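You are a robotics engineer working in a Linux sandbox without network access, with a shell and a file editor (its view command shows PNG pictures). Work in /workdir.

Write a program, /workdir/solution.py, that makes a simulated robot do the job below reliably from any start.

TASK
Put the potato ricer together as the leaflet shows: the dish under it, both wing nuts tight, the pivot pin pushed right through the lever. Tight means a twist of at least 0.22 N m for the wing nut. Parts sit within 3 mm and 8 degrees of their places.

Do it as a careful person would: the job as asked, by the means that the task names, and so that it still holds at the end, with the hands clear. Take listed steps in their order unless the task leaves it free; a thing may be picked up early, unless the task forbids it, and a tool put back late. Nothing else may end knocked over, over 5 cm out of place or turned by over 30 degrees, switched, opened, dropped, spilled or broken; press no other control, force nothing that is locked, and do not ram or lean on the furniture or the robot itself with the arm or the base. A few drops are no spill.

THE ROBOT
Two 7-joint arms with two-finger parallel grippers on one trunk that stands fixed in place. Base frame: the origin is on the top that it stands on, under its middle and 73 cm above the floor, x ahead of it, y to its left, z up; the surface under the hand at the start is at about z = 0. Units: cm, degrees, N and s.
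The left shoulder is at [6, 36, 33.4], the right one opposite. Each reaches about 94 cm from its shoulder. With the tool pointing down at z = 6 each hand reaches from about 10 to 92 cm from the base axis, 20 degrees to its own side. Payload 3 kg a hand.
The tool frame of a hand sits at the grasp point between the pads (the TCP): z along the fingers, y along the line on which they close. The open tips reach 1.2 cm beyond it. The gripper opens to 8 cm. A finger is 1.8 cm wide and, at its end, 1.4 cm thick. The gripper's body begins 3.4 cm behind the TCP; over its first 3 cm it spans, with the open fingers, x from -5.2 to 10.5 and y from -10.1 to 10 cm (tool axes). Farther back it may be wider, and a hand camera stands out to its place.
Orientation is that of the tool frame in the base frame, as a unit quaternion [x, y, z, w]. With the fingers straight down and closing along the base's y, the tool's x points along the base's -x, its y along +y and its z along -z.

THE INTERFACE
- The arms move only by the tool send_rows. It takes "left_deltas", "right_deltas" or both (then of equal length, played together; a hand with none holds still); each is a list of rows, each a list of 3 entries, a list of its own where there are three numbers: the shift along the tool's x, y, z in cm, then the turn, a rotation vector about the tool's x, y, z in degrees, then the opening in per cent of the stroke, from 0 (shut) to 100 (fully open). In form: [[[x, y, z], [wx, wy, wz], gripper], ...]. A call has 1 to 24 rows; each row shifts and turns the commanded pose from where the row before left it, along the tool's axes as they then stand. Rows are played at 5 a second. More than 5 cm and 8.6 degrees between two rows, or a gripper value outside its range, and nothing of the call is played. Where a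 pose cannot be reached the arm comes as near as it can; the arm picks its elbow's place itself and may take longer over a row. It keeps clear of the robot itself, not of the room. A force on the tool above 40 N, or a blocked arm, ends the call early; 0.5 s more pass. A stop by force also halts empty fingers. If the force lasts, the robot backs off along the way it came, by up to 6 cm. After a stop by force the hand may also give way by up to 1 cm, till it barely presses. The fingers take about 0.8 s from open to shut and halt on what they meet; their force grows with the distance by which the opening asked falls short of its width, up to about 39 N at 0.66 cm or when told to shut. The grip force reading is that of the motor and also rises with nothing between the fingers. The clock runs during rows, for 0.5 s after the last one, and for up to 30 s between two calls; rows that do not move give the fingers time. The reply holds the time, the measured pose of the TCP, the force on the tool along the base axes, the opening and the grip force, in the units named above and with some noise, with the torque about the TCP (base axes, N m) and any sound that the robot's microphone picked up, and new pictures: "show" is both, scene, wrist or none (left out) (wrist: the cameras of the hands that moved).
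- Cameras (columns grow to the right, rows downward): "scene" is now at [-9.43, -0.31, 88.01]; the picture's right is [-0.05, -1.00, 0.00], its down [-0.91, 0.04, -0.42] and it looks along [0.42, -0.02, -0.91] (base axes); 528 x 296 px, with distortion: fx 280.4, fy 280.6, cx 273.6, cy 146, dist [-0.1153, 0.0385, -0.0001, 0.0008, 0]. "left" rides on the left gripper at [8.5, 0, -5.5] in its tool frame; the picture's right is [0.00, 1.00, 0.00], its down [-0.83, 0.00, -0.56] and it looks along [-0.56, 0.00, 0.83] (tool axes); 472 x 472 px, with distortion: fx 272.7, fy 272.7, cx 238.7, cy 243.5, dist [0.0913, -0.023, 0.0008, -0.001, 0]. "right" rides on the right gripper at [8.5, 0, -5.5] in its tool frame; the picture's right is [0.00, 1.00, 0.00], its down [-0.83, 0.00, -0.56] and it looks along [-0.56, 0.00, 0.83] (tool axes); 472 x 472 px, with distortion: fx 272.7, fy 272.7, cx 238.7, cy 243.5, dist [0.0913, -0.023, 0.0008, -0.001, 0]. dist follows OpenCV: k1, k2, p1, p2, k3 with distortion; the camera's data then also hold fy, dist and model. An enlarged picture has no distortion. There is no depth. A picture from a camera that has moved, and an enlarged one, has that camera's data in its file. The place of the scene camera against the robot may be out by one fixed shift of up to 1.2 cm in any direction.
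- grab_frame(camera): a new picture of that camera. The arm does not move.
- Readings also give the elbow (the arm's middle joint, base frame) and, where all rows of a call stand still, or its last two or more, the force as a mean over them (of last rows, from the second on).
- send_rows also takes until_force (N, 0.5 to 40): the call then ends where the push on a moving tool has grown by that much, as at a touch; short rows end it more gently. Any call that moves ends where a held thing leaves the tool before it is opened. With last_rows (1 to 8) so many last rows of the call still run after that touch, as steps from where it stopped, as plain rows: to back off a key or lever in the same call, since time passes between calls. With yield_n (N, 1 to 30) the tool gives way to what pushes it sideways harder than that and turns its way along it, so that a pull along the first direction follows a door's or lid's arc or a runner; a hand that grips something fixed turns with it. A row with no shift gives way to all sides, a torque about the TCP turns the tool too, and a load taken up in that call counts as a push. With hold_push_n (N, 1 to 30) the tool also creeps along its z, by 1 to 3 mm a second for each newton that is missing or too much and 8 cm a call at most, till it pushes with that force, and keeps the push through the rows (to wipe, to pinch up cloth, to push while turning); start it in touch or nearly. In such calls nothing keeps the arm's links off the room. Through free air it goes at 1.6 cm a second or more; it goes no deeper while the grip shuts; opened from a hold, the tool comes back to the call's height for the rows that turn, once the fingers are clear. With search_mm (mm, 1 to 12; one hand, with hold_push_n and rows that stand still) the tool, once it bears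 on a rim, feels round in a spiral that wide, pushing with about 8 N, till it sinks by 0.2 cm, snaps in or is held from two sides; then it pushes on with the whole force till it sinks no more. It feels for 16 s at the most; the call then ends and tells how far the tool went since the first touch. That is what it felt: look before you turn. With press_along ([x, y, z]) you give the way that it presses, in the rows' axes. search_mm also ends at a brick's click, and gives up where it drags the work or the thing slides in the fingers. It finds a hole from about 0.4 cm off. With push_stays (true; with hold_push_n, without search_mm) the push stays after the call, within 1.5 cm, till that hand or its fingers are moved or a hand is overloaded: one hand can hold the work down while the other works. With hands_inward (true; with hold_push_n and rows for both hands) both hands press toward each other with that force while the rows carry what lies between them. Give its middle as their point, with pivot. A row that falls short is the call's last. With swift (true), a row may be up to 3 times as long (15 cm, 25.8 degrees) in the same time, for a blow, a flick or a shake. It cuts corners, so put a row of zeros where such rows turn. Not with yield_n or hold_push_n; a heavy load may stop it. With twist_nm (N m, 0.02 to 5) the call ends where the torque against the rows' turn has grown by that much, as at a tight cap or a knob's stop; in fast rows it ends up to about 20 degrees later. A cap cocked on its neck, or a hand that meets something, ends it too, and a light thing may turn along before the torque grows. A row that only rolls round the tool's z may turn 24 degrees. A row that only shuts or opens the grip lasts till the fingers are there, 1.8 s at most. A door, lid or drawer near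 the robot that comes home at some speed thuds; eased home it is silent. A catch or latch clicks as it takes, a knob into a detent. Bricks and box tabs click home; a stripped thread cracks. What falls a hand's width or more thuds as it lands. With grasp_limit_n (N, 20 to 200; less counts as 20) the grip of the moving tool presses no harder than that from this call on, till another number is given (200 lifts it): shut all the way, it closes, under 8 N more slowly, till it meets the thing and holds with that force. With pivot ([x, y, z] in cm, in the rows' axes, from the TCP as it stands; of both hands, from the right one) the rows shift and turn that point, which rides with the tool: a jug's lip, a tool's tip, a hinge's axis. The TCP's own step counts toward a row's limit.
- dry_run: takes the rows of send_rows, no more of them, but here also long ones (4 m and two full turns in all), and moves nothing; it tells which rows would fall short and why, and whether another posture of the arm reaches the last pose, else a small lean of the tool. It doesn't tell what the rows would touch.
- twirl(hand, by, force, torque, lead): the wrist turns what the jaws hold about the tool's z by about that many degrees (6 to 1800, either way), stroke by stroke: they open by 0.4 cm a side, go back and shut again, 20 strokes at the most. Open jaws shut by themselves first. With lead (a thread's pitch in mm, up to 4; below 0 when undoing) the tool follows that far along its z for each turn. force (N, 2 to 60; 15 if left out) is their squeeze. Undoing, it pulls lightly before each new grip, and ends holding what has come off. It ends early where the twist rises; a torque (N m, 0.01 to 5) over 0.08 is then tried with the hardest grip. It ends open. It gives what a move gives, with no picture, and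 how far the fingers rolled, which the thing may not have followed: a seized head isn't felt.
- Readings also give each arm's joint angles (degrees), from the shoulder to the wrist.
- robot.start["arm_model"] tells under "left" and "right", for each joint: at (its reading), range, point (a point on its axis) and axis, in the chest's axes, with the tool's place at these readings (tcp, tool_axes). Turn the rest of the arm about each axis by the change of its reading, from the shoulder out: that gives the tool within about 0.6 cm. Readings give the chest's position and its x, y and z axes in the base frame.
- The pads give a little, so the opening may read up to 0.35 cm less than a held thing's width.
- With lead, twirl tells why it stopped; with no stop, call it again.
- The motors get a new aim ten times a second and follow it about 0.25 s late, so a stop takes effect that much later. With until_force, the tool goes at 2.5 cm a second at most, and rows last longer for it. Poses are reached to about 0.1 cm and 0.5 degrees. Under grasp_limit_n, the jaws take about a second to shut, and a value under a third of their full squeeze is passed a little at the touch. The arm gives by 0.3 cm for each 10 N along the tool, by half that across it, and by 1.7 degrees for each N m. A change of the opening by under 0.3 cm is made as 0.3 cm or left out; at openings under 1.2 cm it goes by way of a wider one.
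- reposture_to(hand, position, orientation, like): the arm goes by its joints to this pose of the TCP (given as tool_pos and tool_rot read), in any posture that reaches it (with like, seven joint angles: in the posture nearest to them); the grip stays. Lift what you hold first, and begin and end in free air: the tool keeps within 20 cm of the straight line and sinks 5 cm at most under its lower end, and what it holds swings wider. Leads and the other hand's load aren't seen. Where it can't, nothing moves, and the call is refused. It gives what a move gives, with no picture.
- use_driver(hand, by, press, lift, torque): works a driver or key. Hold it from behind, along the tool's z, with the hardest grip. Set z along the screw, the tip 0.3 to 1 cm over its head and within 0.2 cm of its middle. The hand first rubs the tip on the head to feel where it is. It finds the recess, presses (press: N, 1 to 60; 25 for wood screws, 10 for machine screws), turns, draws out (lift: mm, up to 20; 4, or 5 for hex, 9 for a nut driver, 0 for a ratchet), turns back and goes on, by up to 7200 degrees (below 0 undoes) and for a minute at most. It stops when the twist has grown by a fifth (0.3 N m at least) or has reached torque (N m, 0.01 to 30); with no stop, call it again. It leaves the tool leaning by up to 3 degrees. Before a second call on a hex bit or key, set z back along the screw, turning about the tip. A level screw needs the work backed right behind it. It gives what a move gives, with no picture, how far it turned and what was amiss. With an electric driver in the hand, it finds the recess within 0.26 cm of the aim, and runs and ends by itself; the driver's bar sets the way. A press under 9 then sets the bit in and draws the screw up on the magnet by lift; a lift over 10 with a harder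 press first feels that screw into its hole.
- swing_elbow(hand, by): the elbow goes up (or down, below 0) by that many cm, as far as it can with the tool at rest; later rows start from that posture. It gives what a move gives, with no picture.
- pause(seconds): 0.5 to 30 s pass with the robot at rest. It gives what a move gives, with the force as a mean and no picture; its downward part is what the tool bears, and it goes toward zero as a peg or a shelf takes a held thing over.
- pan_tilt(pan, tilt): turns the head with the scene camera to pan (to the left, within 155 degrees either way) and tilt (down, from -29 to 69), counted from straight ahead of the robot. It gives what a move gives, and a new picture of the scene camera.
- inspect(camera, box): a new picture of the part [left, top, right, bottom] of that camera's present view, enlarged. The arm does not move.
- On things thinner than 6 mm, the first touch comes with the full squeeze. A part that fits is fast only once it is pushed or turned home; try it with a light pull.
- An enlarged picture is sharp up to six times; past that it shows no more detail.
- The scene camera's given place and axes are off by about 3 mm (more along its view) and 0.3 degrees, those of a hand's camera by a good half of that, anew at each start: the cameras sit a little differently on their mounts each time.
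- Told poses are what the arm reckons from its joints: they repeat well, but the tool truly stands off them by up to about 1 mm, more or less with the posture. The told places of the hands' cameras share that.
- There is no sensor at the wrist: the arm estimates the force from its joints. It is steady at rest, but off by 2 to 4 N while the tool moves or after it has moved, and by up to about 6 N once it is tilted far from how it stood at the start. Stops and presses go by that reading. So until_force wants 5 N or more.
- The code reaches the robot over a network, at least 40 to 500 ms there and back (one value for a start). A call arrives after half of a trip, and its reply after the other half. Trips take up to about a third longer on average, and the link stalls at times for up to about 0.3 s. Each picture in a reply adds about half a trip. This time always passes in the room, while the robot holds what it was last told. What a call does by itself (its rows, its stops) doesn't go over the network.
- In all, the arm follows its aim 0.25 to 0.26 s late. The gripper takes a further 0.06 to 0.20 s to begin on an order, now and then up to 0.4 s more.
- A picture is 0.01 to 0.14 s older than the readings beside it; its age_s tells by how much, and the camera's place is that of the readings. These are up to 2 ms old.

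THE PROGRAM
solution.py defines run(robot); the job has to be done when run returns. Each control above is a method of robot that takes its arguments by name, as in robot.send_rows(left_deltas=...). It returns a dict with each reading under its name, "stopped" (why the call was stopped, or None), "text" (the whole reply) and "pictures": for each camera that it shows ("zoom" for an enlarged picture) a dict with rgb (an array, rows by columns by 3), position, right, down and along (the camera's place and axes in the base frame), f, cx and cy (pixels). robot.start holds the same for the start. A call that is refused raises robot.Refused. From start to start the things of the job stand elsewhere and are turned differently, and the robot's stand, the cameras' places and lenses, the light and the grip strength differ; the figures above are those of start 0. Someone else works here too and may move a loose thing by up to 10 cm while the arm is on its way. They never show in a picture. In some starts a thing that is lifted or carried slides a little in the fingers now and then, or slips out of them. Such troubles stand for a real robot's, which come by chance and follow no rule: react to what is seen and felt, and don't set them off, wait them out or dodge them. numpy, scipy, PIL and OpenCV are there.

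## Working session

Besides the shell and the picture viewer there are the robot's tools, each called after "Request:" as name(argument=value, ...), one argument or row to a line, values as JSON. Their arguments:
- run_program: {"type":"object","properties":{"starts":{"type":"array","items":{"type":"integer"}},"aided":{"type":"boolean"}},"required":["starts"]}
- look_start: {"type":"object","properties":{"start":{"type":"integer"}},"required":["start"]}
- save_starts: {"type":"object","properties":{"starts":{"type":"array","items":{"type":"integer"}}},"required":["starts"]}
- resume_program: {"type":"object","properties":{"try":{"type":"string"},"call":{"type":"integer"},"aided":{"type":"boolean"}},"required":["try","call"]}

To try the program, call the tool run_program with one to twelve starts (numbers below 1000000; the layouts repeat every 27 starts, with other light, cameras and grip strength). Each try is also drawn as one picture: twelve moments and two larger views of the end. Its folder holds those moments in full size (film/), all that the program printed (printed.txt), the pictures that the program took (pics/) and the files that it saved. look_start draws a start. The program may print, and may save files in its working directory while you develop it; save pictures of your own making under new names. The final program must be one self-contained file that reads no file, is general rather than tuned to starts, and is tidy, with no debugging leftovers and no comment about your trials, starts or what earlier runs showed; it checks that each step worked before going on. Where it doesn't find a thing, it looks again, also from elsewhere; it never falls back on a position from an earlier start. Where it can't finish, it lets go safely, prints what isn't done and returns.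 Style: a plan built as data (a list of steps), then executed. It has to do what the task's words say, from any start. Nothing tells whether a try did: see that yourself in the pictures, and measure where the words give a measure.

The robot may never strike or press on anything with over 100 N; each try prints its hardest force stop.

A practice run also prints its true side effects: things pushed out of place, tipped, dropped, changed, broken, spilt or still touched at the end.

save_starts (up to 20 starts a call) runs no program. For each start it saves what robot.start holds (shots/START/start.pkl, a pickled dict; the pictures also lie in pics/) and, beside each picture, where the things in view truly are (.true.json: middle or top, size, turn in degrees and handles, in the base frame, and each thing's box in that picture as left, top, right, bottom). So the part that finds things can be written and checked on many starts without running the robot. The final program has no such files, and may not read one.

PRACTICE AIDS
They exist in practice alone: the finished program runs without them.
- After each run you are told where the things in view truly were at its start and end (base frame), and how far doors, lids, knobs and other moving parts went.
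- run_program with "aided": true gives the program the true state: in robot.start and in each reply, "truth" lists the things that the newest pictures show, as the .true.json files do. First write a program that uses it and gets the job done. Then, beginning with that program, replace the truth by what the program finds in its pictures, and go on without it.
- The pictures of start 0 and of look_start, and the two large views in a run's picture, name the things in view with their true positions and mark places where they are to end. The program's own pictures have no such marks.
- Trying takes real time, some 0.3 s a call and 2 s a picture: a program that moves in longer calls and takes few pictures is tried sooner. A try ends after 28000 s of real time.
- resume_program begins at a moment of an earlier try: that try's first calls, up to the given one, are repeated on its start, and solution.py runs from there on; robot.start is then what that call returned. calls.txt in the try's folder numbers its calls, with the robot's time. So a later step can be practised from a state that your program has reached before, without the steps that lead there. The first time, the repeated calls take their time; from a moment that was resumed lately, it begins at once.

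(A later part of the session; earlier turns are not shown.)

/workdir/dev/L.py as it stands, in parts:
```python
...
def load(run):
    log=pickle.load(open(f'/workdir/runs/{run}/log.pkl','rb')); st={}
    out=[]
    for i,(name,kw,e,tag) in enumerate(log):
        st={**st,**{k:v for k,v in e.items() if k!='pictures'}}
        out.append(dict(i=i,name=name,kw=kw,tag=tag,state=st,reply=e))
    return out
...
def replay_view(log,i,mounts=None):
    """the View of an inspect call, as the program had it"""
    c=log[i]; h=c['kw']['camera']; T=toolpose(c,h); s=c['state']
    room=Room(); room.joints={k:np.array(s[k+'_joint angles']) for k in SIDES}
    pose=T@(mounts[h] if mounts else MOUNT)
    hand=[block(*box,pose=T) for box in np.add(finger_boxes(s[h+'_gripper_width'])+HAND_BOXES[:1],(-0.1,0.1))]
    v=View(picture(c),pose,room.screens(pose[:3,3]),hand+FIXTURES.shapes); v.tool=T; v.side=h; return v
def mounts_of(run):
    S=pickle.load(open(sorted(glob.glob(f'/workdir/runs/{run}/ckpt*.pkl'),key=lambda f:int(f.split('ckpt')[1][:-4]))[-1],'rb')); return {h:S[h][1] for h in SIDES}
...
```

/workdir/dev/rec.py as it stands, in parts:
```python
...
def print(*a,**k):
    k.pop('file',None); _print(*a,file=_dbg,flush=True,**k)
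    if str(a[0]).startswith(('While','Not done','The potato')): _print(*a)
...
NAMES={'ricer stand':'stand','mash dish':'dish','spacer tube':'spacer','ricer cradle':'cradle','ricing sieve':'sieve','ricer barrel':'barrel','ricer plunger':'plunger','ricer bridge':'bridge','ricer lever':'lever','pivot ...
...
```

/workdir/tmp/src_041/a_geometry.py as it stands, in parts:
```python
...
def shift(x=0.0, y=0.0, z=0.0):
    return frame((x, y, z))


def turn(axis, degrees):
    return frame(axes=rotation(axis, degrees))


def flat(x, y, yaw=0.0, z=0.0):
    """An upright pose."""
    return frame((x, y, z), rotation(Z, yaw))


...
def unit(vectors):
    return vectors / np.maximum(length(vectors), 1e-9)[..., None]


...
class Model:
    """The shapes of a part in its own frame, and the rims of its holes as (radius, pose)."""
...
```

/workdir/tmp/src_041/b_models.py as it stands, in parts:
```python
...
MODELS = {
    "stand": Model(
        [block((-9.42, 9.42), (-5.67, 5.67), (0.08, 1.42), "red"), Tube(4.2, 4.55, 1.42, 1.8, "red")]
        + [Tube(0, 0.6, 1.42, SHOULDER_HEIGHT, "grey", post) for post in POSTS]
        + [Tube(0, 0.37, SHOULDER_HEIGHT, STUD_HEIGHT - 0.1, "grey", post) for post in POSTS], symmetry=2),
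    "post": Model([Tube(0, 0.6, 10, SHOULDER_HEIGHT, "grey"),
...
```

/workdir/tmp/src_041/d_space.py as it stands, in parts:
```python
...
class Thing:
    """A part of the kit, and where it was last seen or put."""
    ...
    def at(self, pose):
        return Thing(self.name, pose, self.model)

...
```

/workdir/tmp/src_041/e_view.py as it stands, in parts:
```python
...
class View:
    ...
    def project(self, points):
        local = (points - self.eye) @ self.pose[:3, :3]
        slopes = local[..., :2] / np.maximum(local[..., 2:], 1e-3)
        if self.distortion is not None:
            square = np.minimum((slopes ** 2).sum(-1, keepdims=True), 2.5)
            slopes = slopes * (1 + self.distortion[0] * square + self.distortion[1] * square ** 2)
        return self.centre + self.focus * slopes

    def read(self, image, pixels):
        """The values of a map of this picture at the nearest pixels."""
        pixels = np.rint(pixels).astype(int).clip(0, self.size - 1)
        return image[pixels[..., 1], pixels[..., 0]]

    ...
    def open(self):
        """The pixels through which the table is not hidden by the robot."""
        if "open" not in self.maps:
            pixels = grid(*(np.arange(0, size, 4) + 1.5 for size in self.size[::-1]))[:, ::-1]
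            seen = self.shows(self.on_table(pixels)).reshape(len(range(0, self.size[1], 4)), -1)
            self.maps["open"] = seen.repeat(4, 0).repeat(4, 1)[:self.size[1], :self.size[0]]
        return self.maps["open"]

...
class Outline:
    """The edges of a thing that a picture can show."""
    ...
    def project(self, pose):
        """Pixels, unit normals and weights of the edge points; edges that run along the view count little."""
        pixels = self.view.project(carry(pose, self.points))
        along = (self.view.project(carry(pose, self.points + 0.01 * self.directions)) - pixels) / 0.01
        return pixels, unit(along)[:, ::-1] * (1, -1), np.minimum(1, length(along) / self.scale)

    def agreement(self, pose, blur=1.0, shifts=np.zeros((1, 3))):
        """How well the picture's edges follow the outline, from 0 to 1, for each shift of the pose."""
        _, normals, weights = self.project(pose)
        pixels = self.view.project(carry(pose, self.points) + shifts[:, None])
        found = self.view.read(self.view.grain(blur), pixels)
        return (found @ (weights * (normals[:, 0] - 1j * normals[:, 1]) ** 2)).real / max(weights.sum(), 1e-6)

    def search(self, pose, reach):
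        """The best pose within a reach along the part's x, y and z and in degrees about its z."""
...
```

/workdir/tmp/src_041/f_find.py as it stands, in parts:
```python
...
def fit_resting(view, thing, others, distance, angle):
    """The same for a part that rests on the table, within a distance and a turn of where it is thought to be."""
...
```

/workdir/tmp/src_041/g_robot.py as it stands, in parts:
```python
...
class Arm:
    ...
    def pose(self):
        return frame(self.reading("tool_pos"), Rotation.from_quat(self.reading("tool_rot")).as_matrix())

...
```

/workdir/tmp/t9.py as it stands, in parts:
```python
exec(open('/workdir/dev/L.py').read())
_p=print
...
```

View /workdir/tmp/a.png

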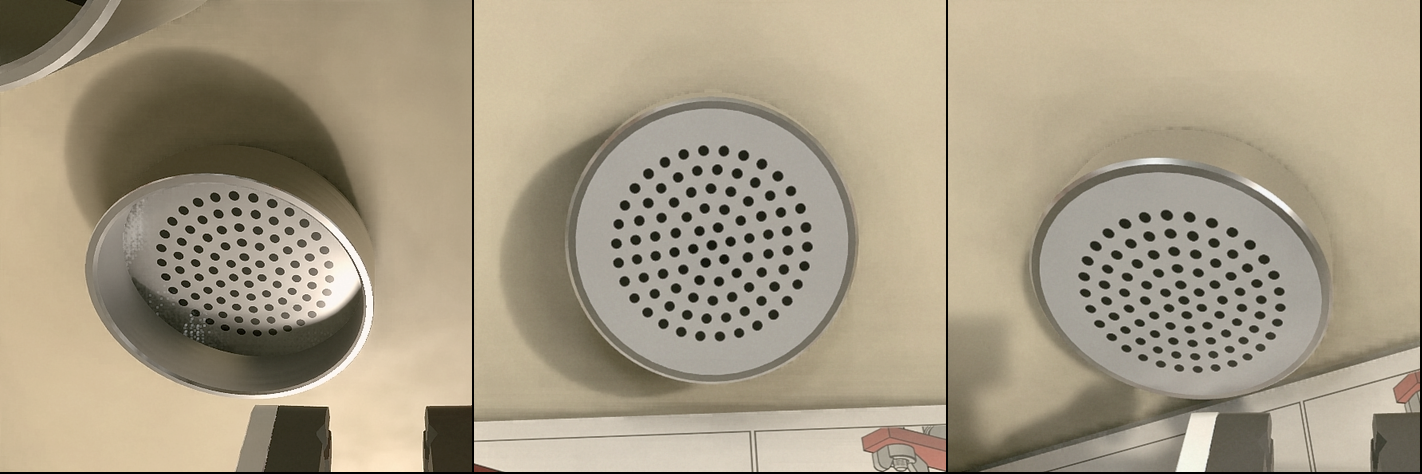

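```bash
cd /workdir && cat > tmp/t10.py <<'E'
exec(open('/workdir/dev/L.py').read())
import re
MODELS['sieve']=Model(MODELS['sieve'].shapes,[(3.72,shift(z=-0.01))],0)
FL={'sieve':shift(z=1.97)@turn(X,180),'cradle':shift(z=.97)@turn(X,180)}
def evid(v,t):
    o=Outline(v,t); return o.agreement(t.pose,0.8+0.03*o.scale)[0],o.project(t.pose)[2].sum()*max(0.1,5/o.scale)
res={k:[] for k in FL}
for d in sorted(glob.glob('/workdir/runs/0[34]*/dbg.txt'))[int(sys.argv[1])::2]:
    run=d.split('/')[-2]
    if run<'032' or not os.path.exists(d[:-7]+'log.pkl') or not glob.glob(d[:-7]+'ckpt*'): continue
    L=open(d).read().split('\n'); log=None
    for name in FL:
        for i in [int(re.search(r'#(\d+)',l).group(1)) for l in L if l.startswith('   located '+name) and 'err' in l]:
            if log is None: log=load(run); M=mounts_of(run)
            c=[t for t in log[i]['reply']['truth'] if NAMES.get(t['name'])==name][0]
            if c['centre'][2]>2: continue
            v=replay_view(log,i,M); t=Thing(name,flat(*c['centre'][:2],c['yaw']))
            m=fit_resting(v,t,[],1,5); a,n=evid(v,t.at(m.pose)); b,k=evid(v,t.at(m.pose@FL[name]))
            ang=np.degrees(np.arccos(unit(v.eye-t.pose[:3,3])[2]))
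            res[name].append('%s%.1f/%.0f'%('*' if c['tilt']>90 else '',(a-.3)*n-(b-.3)*k,ang))
for k in res: print(k,' '.join(sorted(res[k],key=lambda s:float(s.strip('*').split('/')[0]))))
E
python3 tmp/t10.py 0 & python3 tmp/t10.py 1 > tmp/o1.txt; wait; cat tmp/o1.txt
```

```text
sieve -0.7/35 -0.4/35 -0.4/35 -0.3/35 -0.2/36 -0.2/36 -0.2/36 -0.2/1 -0.1/36 -0.1/35 -0.1/35 -0.0/37 0.0/35 -0.0/35 0.1/35 0.1/35 0.2/35 0.2/36 0.2/35
cradle 7.9/38 8.6/38 11.8/36 12.3/37 13.2/52 16.4/28 16.5/37 16.7/50 17.0/28 17.0/48 17.0/36 20.2/37 21.8/16 21.9/28 22.7/40 23.4/43 23.8/38 23.9/41 24.2/37 24.7/37 24.8/37 24.9/38 25.2/37 25.2/37 25.7/37 25.8/37 25.9/37 26.1/37 26.7/37 26.9/37 26.9/37 27.0/37 27.0/38 27.1/38 27.4/38 27.8/38 27.9/37 28.1/38 28.8/37 29.3/18 29.5/38 29.5/20 30.1/37 30.6/37
sieve *-1.3/36 *-1.0/36 *-0.7/36 *-0.6/35 -0.5/36 -0.4/35 -0.4/35 *-0.4/36 -0.3/35 -0.3/35 -0.3/35 -0.3/35 *-0.3/36 -0.1/27 -0.1/37 *-0.1/36 -0.1/35 0.0/35 0.0/35 0.0/35 -0.0/4 0.1/45 *0.1/11 0.2/36 0.3/35
cradle 18.3/37 21.7/29 21.9/37 23.0/46 23.3/29 23.8/37 23.9/37 24.6/37 24.7/37 24.8/36 24.9/37 24.9/29 24.9/37 25.1/37 25.3/29 25.4/29 25.6/38 25.9/29 25.9/37 26.1/37 26.1/37 26.4/29 26.5/29 26.5/38 26.8/37 27.0/37 27.1/37 27.3/38 27.8/37 28.0/37 28.4/37 28.7/38 28.9/36 29.2/19 30.0/37 30.1/37
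```

```bash
cd /workdir && ls dev/src && wc -l dev/src/* && cat dev/src/b_models.py
```

```text
a_geometry.py
b_models.py
c_arm.py
d_space.py
e_view.py
f_find.py
g_robot.py
h_eyes.py
i_hands.py
j_job.py
   265 dev/src/a_geometry.py
   104 dev/src/b_models.py
   105 dev/src/c_arm.py
   279 dev/src/d_space.py
   213 dev/src/e_view.py
   210 dev/src/f_find.py
   173 dev/src/g_robot.py
   265 dev/src/h_eyes.py
   285 dev/src/i_hands.py
   360 dev/src/j_job.py
  2259 total


# ---------------------------------------------------------------- the kit

POST = 7.0
SHOULDER_HEIGHT = 15.8
STUD_HEIGHT = 18.4
POSTS = [shift(-POST), shift(POST)]
ALONG_X = turn(Y, 90)
PIVOT = shift(0, 5.1, 3.7)
LEVER_EYE = shift(0, 9.05, 0.9)
WING = [(0.62, 1), (0.9, 0), (1.8, 0.75), (1.8, 1.7), (1.55, 2), (1.15, 2)]

MODELS = {
    "stand": Model(
        [block((-9.42, 9.42), (-5.67, 5.67), (0.08, 1.42), "red"), Tube(4.2, 4.55, 1.42, 1.8, "red")]
        + [Tube(0, 0.6, 1.42, SHOULDER_HEIGHT, "grey", post) for post in POSTS]
        + [Tube(0, 0.37, SHOULDER_HEIGHT, STUD_HEIGHT - 0.1, "grey", post) for post in POSTS], symmetry=2),
    "post": Model([Tube(0, 0.6, 10, SHOULDER_HEIGHT, "grey"),
                   Tube(0, 0.37, SHOULDER_HEIGHT, STUD_HEIGHT - 0.1, "grey")],
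                  [(0.29, shift(z=STUD_HEIGHT))], symmetry=0),
    "dish": Model([Tube(3.6, 3.85, 0, 4.3, "blue", flare=0.267), Tube(0, 3.8, 0, 0.5, "blue")],
                  [(3.53, shift(z=0.5))], symmetry=0),
    "spacer": Model([Tube(0.68, 1.17, 0, 5.5, "black")], symmetry=0),
    "cradle": Model(
        [Tube(4.1, 4.77, 0, 0.97, "red"), Tube(3.42, 4.2, 0, 0.3, "red")]
        + [Tube(0.68, 1.38, 0, 0.97, "red", post) for post in POSTS]
        + [block(xs, (-0.98, 0.98), (0, 0.97), "red") for xs in ((-6, -4.6), (4.6, 6))], symmetry=2),
    "sieve": Model([Tube(3.72, 3.99, 0, 1.97, "grey"), Tube(0, 3.9, 0, 0.3, "holes")], symmetry=0),
    "barrel": Model([Tube(3.37, 3.63, 0, 5.97, "grey")], symmetry=0),
    "plunger": Model([Tube(0, 3.27, 0, 1, "grey"), Tube(0, 0.6, 1, 10.7, "grey"),
                      Tube(0, 0.38, 10.7, 10.9, "grey")], symmetry=0),
    "bridge": Model(
        [block((-8.5, 8.5), (-1.29, 1.29), (0, 1), "red"), block((-1.17, 1.17), (-5.7, 6.4), (0, 1), "red"),
         block((-1.17, 1.17), (-5.7, -4.5), (1, 2.8), "red"), block((-1.17, 1.17), (4.2, 6.4), (1, 2.8), "red"),
         block((-1.17, 1.17), (6.07, 6.4), (2.8, 3.6), "red"),
         Tube(0.45, 1.1, 0.45, 1.17, "red", PIVOT @ ALONG_X), Tube(0, 1.1, -1.45, -0.45, "red", PIVOT @ ALONG_X)]
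        + [block(xs, (-5.7, -4.5), (2.8, 4.1), "red") for xs in ((-1.17, -0.45), (0.45, 1.17))],
        [(0.68, shift(z=1))] + [(0.46, post @ shift(z=1)) for post in POSTS]),
    "nut": Model([Tube(0.43, 0.92, 0, 1, "grey")]
                 + [Prism(WING, -0.24, 0.24, "grey", turn(Z, yaw) @ turn(X, 90)) for yaw in (0, 180)], symmetry=2),
    "lever": Model([block((-1.2, 1.2), (-9.85, -3.3), (0, 1.8), "black"),
                    block((-0.4, 0.4), (-3.3, 8.5), (0, 1.8), "grey"),
                    Tube(0.45, 0.9, -0.4, 0.4, "grey", LEVER_EYE @ ALONG_X)]),
    "pin": Model([octagon(2, 0, 2.2, "brass", shift(z=1) @ ALONG_X),
                  Tube(0, 0.385, -2.3, 0, "grey", shift(z=1) @ ALONG_X)]),
    "leaflet": Model([block((-21, 21), (0, 30.5), (0, 0.3), "print", turn(X, 60))]),
}
MODELS["posts"] = joined([MODELS["post"].moved(post) for post in POSTS], symmetry=2)

# The turn that brings a part that is the same either way up on to itself.
FLIPS = {"spacer": shift(z=5.5) @ turn(X, 180), "barrel": shift(z=5.97) @ turn(X, 180),
         "lever": shift(z=1.8) @ turn(Y, 180)}

# The turn that leaves a part looking much the same from above, though it is not.
LOOKALIKES = {"pin": [shift(2.2) @ turn(Z, 180)]}

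# How a part may lie after a fall: its turn from upright, and its symmetry about the vertical then.
TIPPED = {"spacer": [(turn(Y, 90), 2)], "barrel": [(turn(Y, 90), 2)], "plunger": [(turn(Y, 105.4), 1)],
          "pin": [(turn(Y, 90), 8)], "lever": [(turn(Y, 90), 1)],
          "nut": [(turn(X, 90) @ turn(Z, roll), 1) for roll in (0, -22, 22)] + [(turn(X, 124), 1)]}

# The tilts at which a fallen part may be let go where the hand cannot lean far enough to stand it up in one go.
HALFWAY = {"nut": (35, 90, 124)}

# Where the fingers close on a part: how much the grip is disliked, the turn about z, the point after that turn, the
# lean about x, the width that the fingers meet along y, and their opening before.
GRIPS = {
    "dish": [(0, 0, (0, 4.72, 3.7), -14, 0.45, 2.5)],
    "spacer": [(0, 0, (0, 0, 5.1), 0, 2.32, 4.2)],
    "cradle": [(abs(yaw) / 8, yaw, (0, 4.4, 1.35), 0, 0.75, 3.0) for yaw in (0, -25, 25, -50, 50)],
    "sieve": [(0, 0, (0, 3.85, 2.1), 0, 0.33, 2.0)],
    "barrel": [(0, 0, (0, 3.5, 5.4), 0, 0.35, 2.0), (20, 0, (0, 0, 5.4), 0, 7.26, 8.0)],
    "plunger": [(0, 0, (0, 0, 10), 0, 1.15, 3.4), (10, 0, (0, 0, 7.5), 0, 1.15, 3.4)],
    "bridge": [(0, 90, (-2.8, 0, 1.35), 0, 2.32, 4.2), (2, 90, (2.7, 0, 1.75), 0, 2.32, 4.2),
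               (12, 90, (-5.1, 0, 2.6), 0, 2.32, 4.2)],
    "nut": [(0, 0, (0, 0, 1.35), 0, 1.8, 4.4), (8, 90, (0, 0, 1.35), 0, 3.6, 5.4)],
    "lever": [(0, 90, (0.6, 0, 1.5), 0, 0.78, 3.0), (8, 90, (-4.6, 0, 1.5), 0, 2.4, 4.4),
              (16, 90, (5, 0, 1.5), 0, 0.78, 3.0)] + [(20, 90, (-5.5, 0, 0.9), lean, 1.8, 4.0) for lean in (-90, 90)],
    "pin": [(0, 0, (1.3, 0, 1.35), 0, 2.0, 4.0), (10, 90, (0, 0.1, 1.35), 0, 4.6, 6.4)],
}

# The fingers stand upright with their tips this high, so as to close on a low wall and not on the ledge at its foot.
LEDGES = {"cradle": 0.46}

# Grips that serve to shift a part on the table, but let it swivel when it is pushed on to the stand.
ROUGH_GRIPS = {
    "cradle": [(12, 90, (0, 6.2, 1.35), 0, 4.4, 6.4), (20, 0, (POST, 0, 1.35), 0, 2.7, 4.6)],
    "bridge": [(cost, 0, (side * x, 0, 1.35), 0, 2.58, 4.4)
               for cost, x in ((4, 2.9), (7, 4.6), (20, 7.3)) for side in (-1, 1)],
    "nut": [(0, 90, (0, 0, 1.35), 0, 3.6, 5.4)] + [(150, 0, (0, 0, 0.9), lean, 1.6, 4.8) for lean in (-107, 107)],
}


@functools.lru_cache(None)
def attitudes(name, model):
    """The ways in which a part can rest on the table, upright first: its pose and its model in a level frame."""
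    found = [(np.eye(4), model)]
    for pose, symmetry in TIPPED.get(name, []):
        points = carry(pose, model.edges(1e3 * pose[0, :3], 0.1)[0])
        low, high = points.min(0), points.max(0)
        pose = shift(*-(low + high)[:2] / 2, -low[2]) @ pose
        found.append((pose, model.moved(pose, symmetry)))
    return found
```

```bash
cd /workdir && cat dev/src/h_eyes.py
```

```text
# ---------------------------------------------------------------- looking

KIT = ["dish", "bridge", "cradle", "lever", "pin", "sieve", "barrel", "plunger", "spacer", "spacer", "nut", "nut"]
TABLE = ((-8, -85), (90, 85))
LOOKOUTS = [(16, 58), (42, 48), (14, 0), (42, 0), (42, -48), (16, -58)]
LOOKOUT_HEIGHT = 42.0
CLOSE_LOOK_HEIGHT = 30.0
HEAD_TILT = 64
LEAST_FROM_AFAR = {"leaflet": 0.25, "pin": 0.12, "nut": 0.14}
CLEAR_MATCH = 0.5
FAIR_MATCH = 0.3
POOR_MATCH = 0.2
ON_STAND = np.array([0.4, 0.4, 0.1, 0.2, 0.2, 1.5])
PERCHED = np.array([0.6, 0.6, 0.6, 6, 6, 6])

# How a part may turn as the fingers shut on it and take its weight.
SETTLING = {"cradle": dict(yaws=range(-8, 9, 2), leans=(-1.5, 0, 1.5)), "nut": dict(yaws=range(-16, 17, 4)),
            "pin": dict(swivel=1)}

# How far a part that sits in its place may seem to be shifted along its axes and turned about them.
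SNUG = (0.4, 0.4, 0.4, 4.5, 4.5, 4)
PLAY = {"bridge": (0.4, 0.4, 0.4, 13, 4, 4), "nut": (0.4, 0.4, 0.4, 5, 5, 8), "lever": (0.3, 1.3, 0.1, 1, 4, 2)}


class Eyes:
    """Keeps the places of the things up to date."""

    def __init__(self, body, arms):
        self.body, self.room, self.arms = body, body.room, arms
        self.mistaken = []

    def mosaic(self, camera, wide, low, high):
        """A plan view of a rectangle of the table, put together from enlarged pictures."""
        pixels = wide.project(grid(*zip(low, high), [0]))
        first, last = pixels.min(0).clip(0, wide.size), pixels.max(0).clip(0, wide.size)
        span = wide.size * wide.focus[0] / (480 + 4.2 * wide.eye[2])
        counts = np.ceil((last - first) / span / 0.95).clip(1).astype(int)
        corners = grid(*(np.linspace(*each) for each in zip(first, last - span, counts)))
        tiles = [View(self.body.zoom(camera, np.array([corner, corner + span])), wide.pose, wide.balls, wide.hand)
                 for corner in corners]
        return plan_view(tiles, low, high, 9)

    def overview(self):
        """The table as the head's camera sees it."""
        for arm in self.arms.values():
            arm.rest()
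        picture = self.body.lenses["scene"] = self.body.call("pan_tilt", pan=0, tilt=HEAD_TILT)["pictures"]["scene"]
        wide = View(picture, balls=self.room.screens(np.array(picture["position"])), hand=FIXTURES.shapes)
        return self.mosaic("scene", wide, *TABLE)

    def overlook(self, target, height):
        """Bring a hand's camera to look at a point from so much higher up: the arm, or None."""
        middle, options = target + (np.clip(32 - target[0], -14, 16), 0, height), []
        for side in (side for side in SIDES if not self.arms[side].held):
            space = Space(self.room, side)
            for eye, yaw in itertools.product(middle + grid((-5, 5), (-10, 0, 10), [0]), range(0, 360, 30)):
                along = unit(target - eye)
                right = unit(np.cross(along, rotation(Z, yaw) @ X))
                camera = frame(eye, np.array([right, np.cross(along, right), along]).T)
                options.append(space.follow([camera @ inverse(MOUNT)], FULL_OPENING))
        way = cheapest(options)
        if way is None:
            return None
        arm = self.arms[way.side]
        self.arms[other(arm.side)].rest()
        arm.swing(way.posture)
        if arm.opening < FULL_OPENING:
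            arm.grip(FULL_OPENING)
        return arm

    def lookout(self, x, y):
        """The table round a spot as a hand's camera sees it from high up: a list of one view, or of none."""
        arm = self.overlook(np.array([x, y, 0]), LOOKOUT_HEIGHT)
        return [self.mosaic(arm.side, arm.view(), (x - 25, y - 30), (x + 25, y + 30))] if arm else []

    def recognise(self, views, thing, known, ways, spread):
        """Where the views show a part that is more likely within some spread of its present pose; or None."""
        def likelihood(pose):
            errors = sum(thing.name == name and length(pose[:2, 3] - spot) < 2 for name, spot in self.mistaken)
            return 0.6 ** errors / (1 + max(0, length((pose - thing.pose)[:2, 3]) / spread - 1) ** 2)

        score, pose = identify(views, thing, known, ways, likelihood)
        return pose if score > LEAST_FROM_AFAR.get(thing.name, 0.17) else None

    def add(self, views, name, near, spread):
        thing = Thing(name, near)
        thing.pose = self.recognise(views, thing, self.room.present(), thing.attitudes()[:1], spread)
        if thing.pose is not None:
            self.room.things.append(thing)
        return thing.pose is not None

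    def survey(self):
        """Find the leaflet, the kit and the free places on the table."""
        self.room.things = []
        views = [self.overview()]
        if not (self.add(views, "stand", shift(30), 100) and self.add(views, "leaflet", self.room.stand.pose, 50)):
            raise Trouble("the stand or the leaflet was not found")
        stand, missing = self.room.stand, KIT
        spots = sorted(LOOKOUTS, key=lambda spot: length(spot - stand.pose[:2, 3]))
        for group in (spots[:4], spots[4:]):
            views += [view for spot in sorted(group, key=LOOKOUTS.index) for view in self.lookout(*spot)]
            stand.pose = confirm(views, stand, self.room.present(stand)).pose
            missing = [name for name in missing if not self.add(views, name, stand.pose, 50)]
            if not missing:
                self.room.clutter, self.room.unusable = chart(views, self.room.things)
                return
        raise Trouble("not found: " + ", ".join(missing))

    def seek(self, thing):
        """Find a part that is not where it was thought to be; others near it may have moved as well."""
        near, views = thing.pose[:2, 3], []
        whole, parts = (self.room.assembly(), self.room.fitted()) if thing.name == "stand" else (thing, [])
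        spots = [near] + sorted(LOOKOUTS, key=lambda spot: length(spot - near))
        for group in (spots[:1], spots[1:2], spots[2:4], spots[4:]):
            views += [view for spot in group for view in self.lookout(*spot)]
            for each in self.room.loose():
                if each is not thing and not each.lost and not self.is_held(each) and views:
                    self.review(views, each)
            pose = self.recognise(views, whole, self.room.present(thing, *parts), whole.attitudes(), 30)
            if pose is not None:
                self.room.put(thing, pose)
                if parts or self.verify(thing):
                    return
        raise Trouble(f"the {thing.name} was not found")

    def verify(self, thing):
        """Look at a part from near by, where a hand can get there; tells whether it still counts as found."""
        arm = self.overlook(thing.pose[:3, 3], CLOSE_LOOK_HEIGHT)
        return arm is None or self.locate(arm, thing)

    def is_held(self, thing):
        return any(arm.held is thing for arm in self.arms.values())

    def review(self, views, thing):
        """Follow a part that has been pushed, if its place is in plain view and empty."""
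        known = self.room.present(thing)
        if max(view.shows(thing.cloud(), known).mean() for view in views) > 0.9 and confirm(views, thing, known).score < 0.1:
            pose = self.recognise(views, thing, known, thing.attitudes(), 10)
            if pose is not None:
                self.room.put(thing, pose)

    def locate(self, arm, thing):
        """Find a part exactly, from close above where it was thought to be; tells whether it is there."""
        view, others = arm.look(thing.cloud(), 2.5), self.room.present(thing)
        if thing.cloud()[:, 2].min() > 1:
            match = fit(view, thing, others, (0.7, 0.7, 0.7, 0), PERCHED)
        else:
            match = fit_resting(view, thing, others, 1.5, 10)
            if match.score < CLEAR_MATCH:
                middle = carry(thing.pose, thing.model.middle)
                starts = turned_starts(thing, middle, thing.attitudes()) if thing.name in ("nut", "pin") else [
                    thing.at(frame(middle) @ turn(Z, yaw) @ frame(-middle) @ thing.pose) for yaw in (-25, 25)]
                match = best([match] + [fit_resting(view, each, others, 1.5, 19) for each in starts])
            match = best([match] + [fit_resting(view, each, others, 0.7, 10) for each in thing.at(match.pose).lookalikes()])
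        if match.score < FAIR_MATCH:
            print("not located", thing.name, round(match.score, 2))  # DEBUG
            self.mistaken.append((thing.name, thing.pose[:2, 3]))
            thing.lost = True
            return False
        self.room.put(thing, match.pose)
        note("located", thing, match.score)  # DEBUG
        return True

    def still_there(self, arm, thing):
        """Whether a part has stayed where it was while the fingers came down round it."""
        view, others = arm.look(thing.cloud(), 1.2), self.room.present(thing)
        match = fit(view, thing, others, (0.4, 0.4, 0.4, 0), PERCHED / 3, certain=True)
        print("there", thing.name, untwist(inverse(thing.pose) @ match.pose), round(match.score, 2), mark())  # DEBUG
        return match.score > POOR_MATCH

    def gauge_hold(self, arm):
        """Measure how the held part sits in the fingers; tells whether that is much as it was thought.
        The lever is left out: the camera has it edge on."""
        thing, before = arm.held, arm.hold
        if thing.name == "lever":
            return True
        view, others = arm.look(thing.cloud(), 1.2), self.room.present(thing)
        match = fit_held(view, thing, others, arm.pose, (0.06, 0.7), **SETTLING.get(thing.name, {}))
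        slid = fit_held(view, thing.at(match.pose), others, arm.pose, (0.7, 0.7))
        match = slid if slid.score > 1.06 * match.score else match
        if match.score < FAIR_MATCH:
            slid = fit_held(view, thing, others, arm.pose, (1.4, 1.4), rolls=range(-48, 49, 12))
            match = slid if slid.score > 1.2 * match.score + 0.08 else match
        print("hold", thing.name, untwist(inverse(arm.pose) @ match.pose @ inverse(before)), round(match.score, 2))  # DEBUG
        if match.score > 0.1:
            thing.pose, arm.hold = match.pose, inverse(arm.pose) @ match.pose
        note("held", thing, match.score)  # DEBUG
        return np.less(apart(inverse(before), inverse(arm.hold)), (0.5, 4)).all()

    def gauge_stand(self, arm, guide, seat):
        """Correct the place of the stand, and of all that is on it, by a guide that has its seat on it.
        If the guide does not show well, make sure at least that the whole has not been moved."""
        stand = self.room.stand
        thing = Thing(guide, stand.pose @ seat)
        others = [each for each in self.room.present(stand) if each.name != guide]
        match = fit(arm.look(thing.cloud(), 1.5), thing, others, (0.7, 0.7, 0, 2 * bool(thing.model.symmetry)), ON_STAND)
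        print("guide", guide, untwist(inverse(thing.pose) @ match.pose), round(match.score, 2))  # DEBUG
        if match.score < FAIR_MATCH:
            thing, others = self.room.assembly(), self.room.present(stand, *self.room.fitted())
            view = arm.look(thing.cloud(), 1.5)
            match = best(fit(view, thing, others, size * np.array([1, 1, 0, 4]), ON_STAND * (size, size, 1, 1, 1, size), True)
                         for size in (0.5, 2.5))
            print("whole", untwist(inverse(thing.pose) @ match.pose), round(match.score, 2))  # DEBUG
            if match.score < FAIR_MATCH:
                self.seek(stand)
                raise Trouble("the stand was not seen where it was thought to be")
            if np.less(apart(thing.pose, match.pose), (0.35, 2)).all():
                return
        self.room.put(stand, level(match.pose) @ inverse(level(thing.pose)) @ stand.pose)
        note("stand", stand, match.score)  # DEBUG

    def gauge_nut(self, arm, nut):
        """Measure where a wing nut sits on its stud, and how it is turned."""
        view, doubt = arm.look(nut.cloud(), 1.2), np.array([0.3, 0.3, 0.5, 0.5, 0.5, 20])
        starts = [nut.at(nut.pose @ turn(Z, yaw)) for yaw in range(0, 180, 30)]
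        match = best(fit(view, each, [], (0.5, 0.5, 0.9, 16), doubt) for each in starts)
        print("nut", untwist(inverse(nut.pose) @ match.pose), match.pose[2, 3].round(2), round(match.score, 2))  # DEBUG
        if match.score < FAIR_MATCH:
            self.seek(self.room.stand)
            raise Trouble("the wing nut was not seen on its stud")
        nut.pose = shift(z=match.pose[2, 3]) @ level(match.pose)
        note("nut", nut, match.score)  # DEBUG

    def gauge_lever(self, arm, lever):
        """Measure where the lever lies along its slots."""
        view, doubt = arm.look(lever.cloud(), 1), np.array([0.2, 0.6, 0.02, 0.1, 0.1, 0.5])
        match = fit(view, lever, self.room.present(), (0.2, 1.5, 0, 0), doubt, certain=True)
        print("lever", untwist(inverse(lever.pose) @ match.pose), round(match.score, 2))  # DEBUG
        if match.score > FAIR_MATCH:
            lever.pose = lever.pose @ shift(y=(inverse(lever.pose) @ match.pose)[1, 3])
        note("lever", lever, match.score)  # DEBUG

    def find_on_stand(self, arm, thing, play, rise):
        """Where a part is that has either slid to its seat, where it has some play, or stopped up to rise above it."""
        view, others = arm.look(np.vstack([thing.cloud(), thing.cloud() + rise * Z]), 1), self.room.present(thing)
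        reach, doubt = (*0.8 * play[:3], 0), 0.5 * play
        starts = [thing.at(thing.pose @ turn(X, tilt)) for tilt in spaced(-play[3], play[3], 10)]
        seated = best(fit(view, each, others, reach, doubt) for each in starts)
        print("seat", thing.name, untwist(inverse(thing.pose) @ seated.pose), round(seated.score, 2))  # DEBUG
        if seated.score > CLEAR_MATCH:
            return seated
        starts = [thing.at(shift(z=height) @ thing.pose) for height in spaced(0, rise + 1, 1.5)]
        perched = best(fit(view, each, others, (1, 1, 0.8, 0), PERCHED) for each in starts)
        print("perched", thing.name, untwist(inverse(thing.pose) @ perched.pose), round(perched.score, 2))  # DEBUG
        return perched if perched.score > 1.3 * seated.score + 0.1 else seated

    def viewpoints(self, arm, thing):
        """Arms that look at a part, one after another: this one where it is, then higher up, then any from aside."""
        yield arm
        if arm.attempt(shift(z=5) @ arm.pose):
            yield arm
        yield from filter(None, [self.overlook(carry(thing.pose, thing.model.middle), CLOSE_LOOK_HEIGHT)])

    def check_seat(self, arm, thing, rise=0.0, least=POOR_MATCH):
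        """Make sure that a part that was let go sits in its place, with further looks if in doubt."""
        play, match = np.array(PLAY.get(thing.name, SNUG)), NO_MATCH
        for arm in self.viewpoints(arm, thing):
            match = best([self.find_on_stand(arm, thing, play, rise), match])
            if match.score > least and np.less(np.abs(untwist(inverse(thing.pose) @ match.pose)), play + 0.2)[:5].all():
                note("seated", thing, match.score)  # DEBUG
                return
        thing.pose, thing.lost = thing.pose if match.score < least else match.pose, match.score < least
        raise Trouble(f"the {thing.name} does not sit in its place")
```

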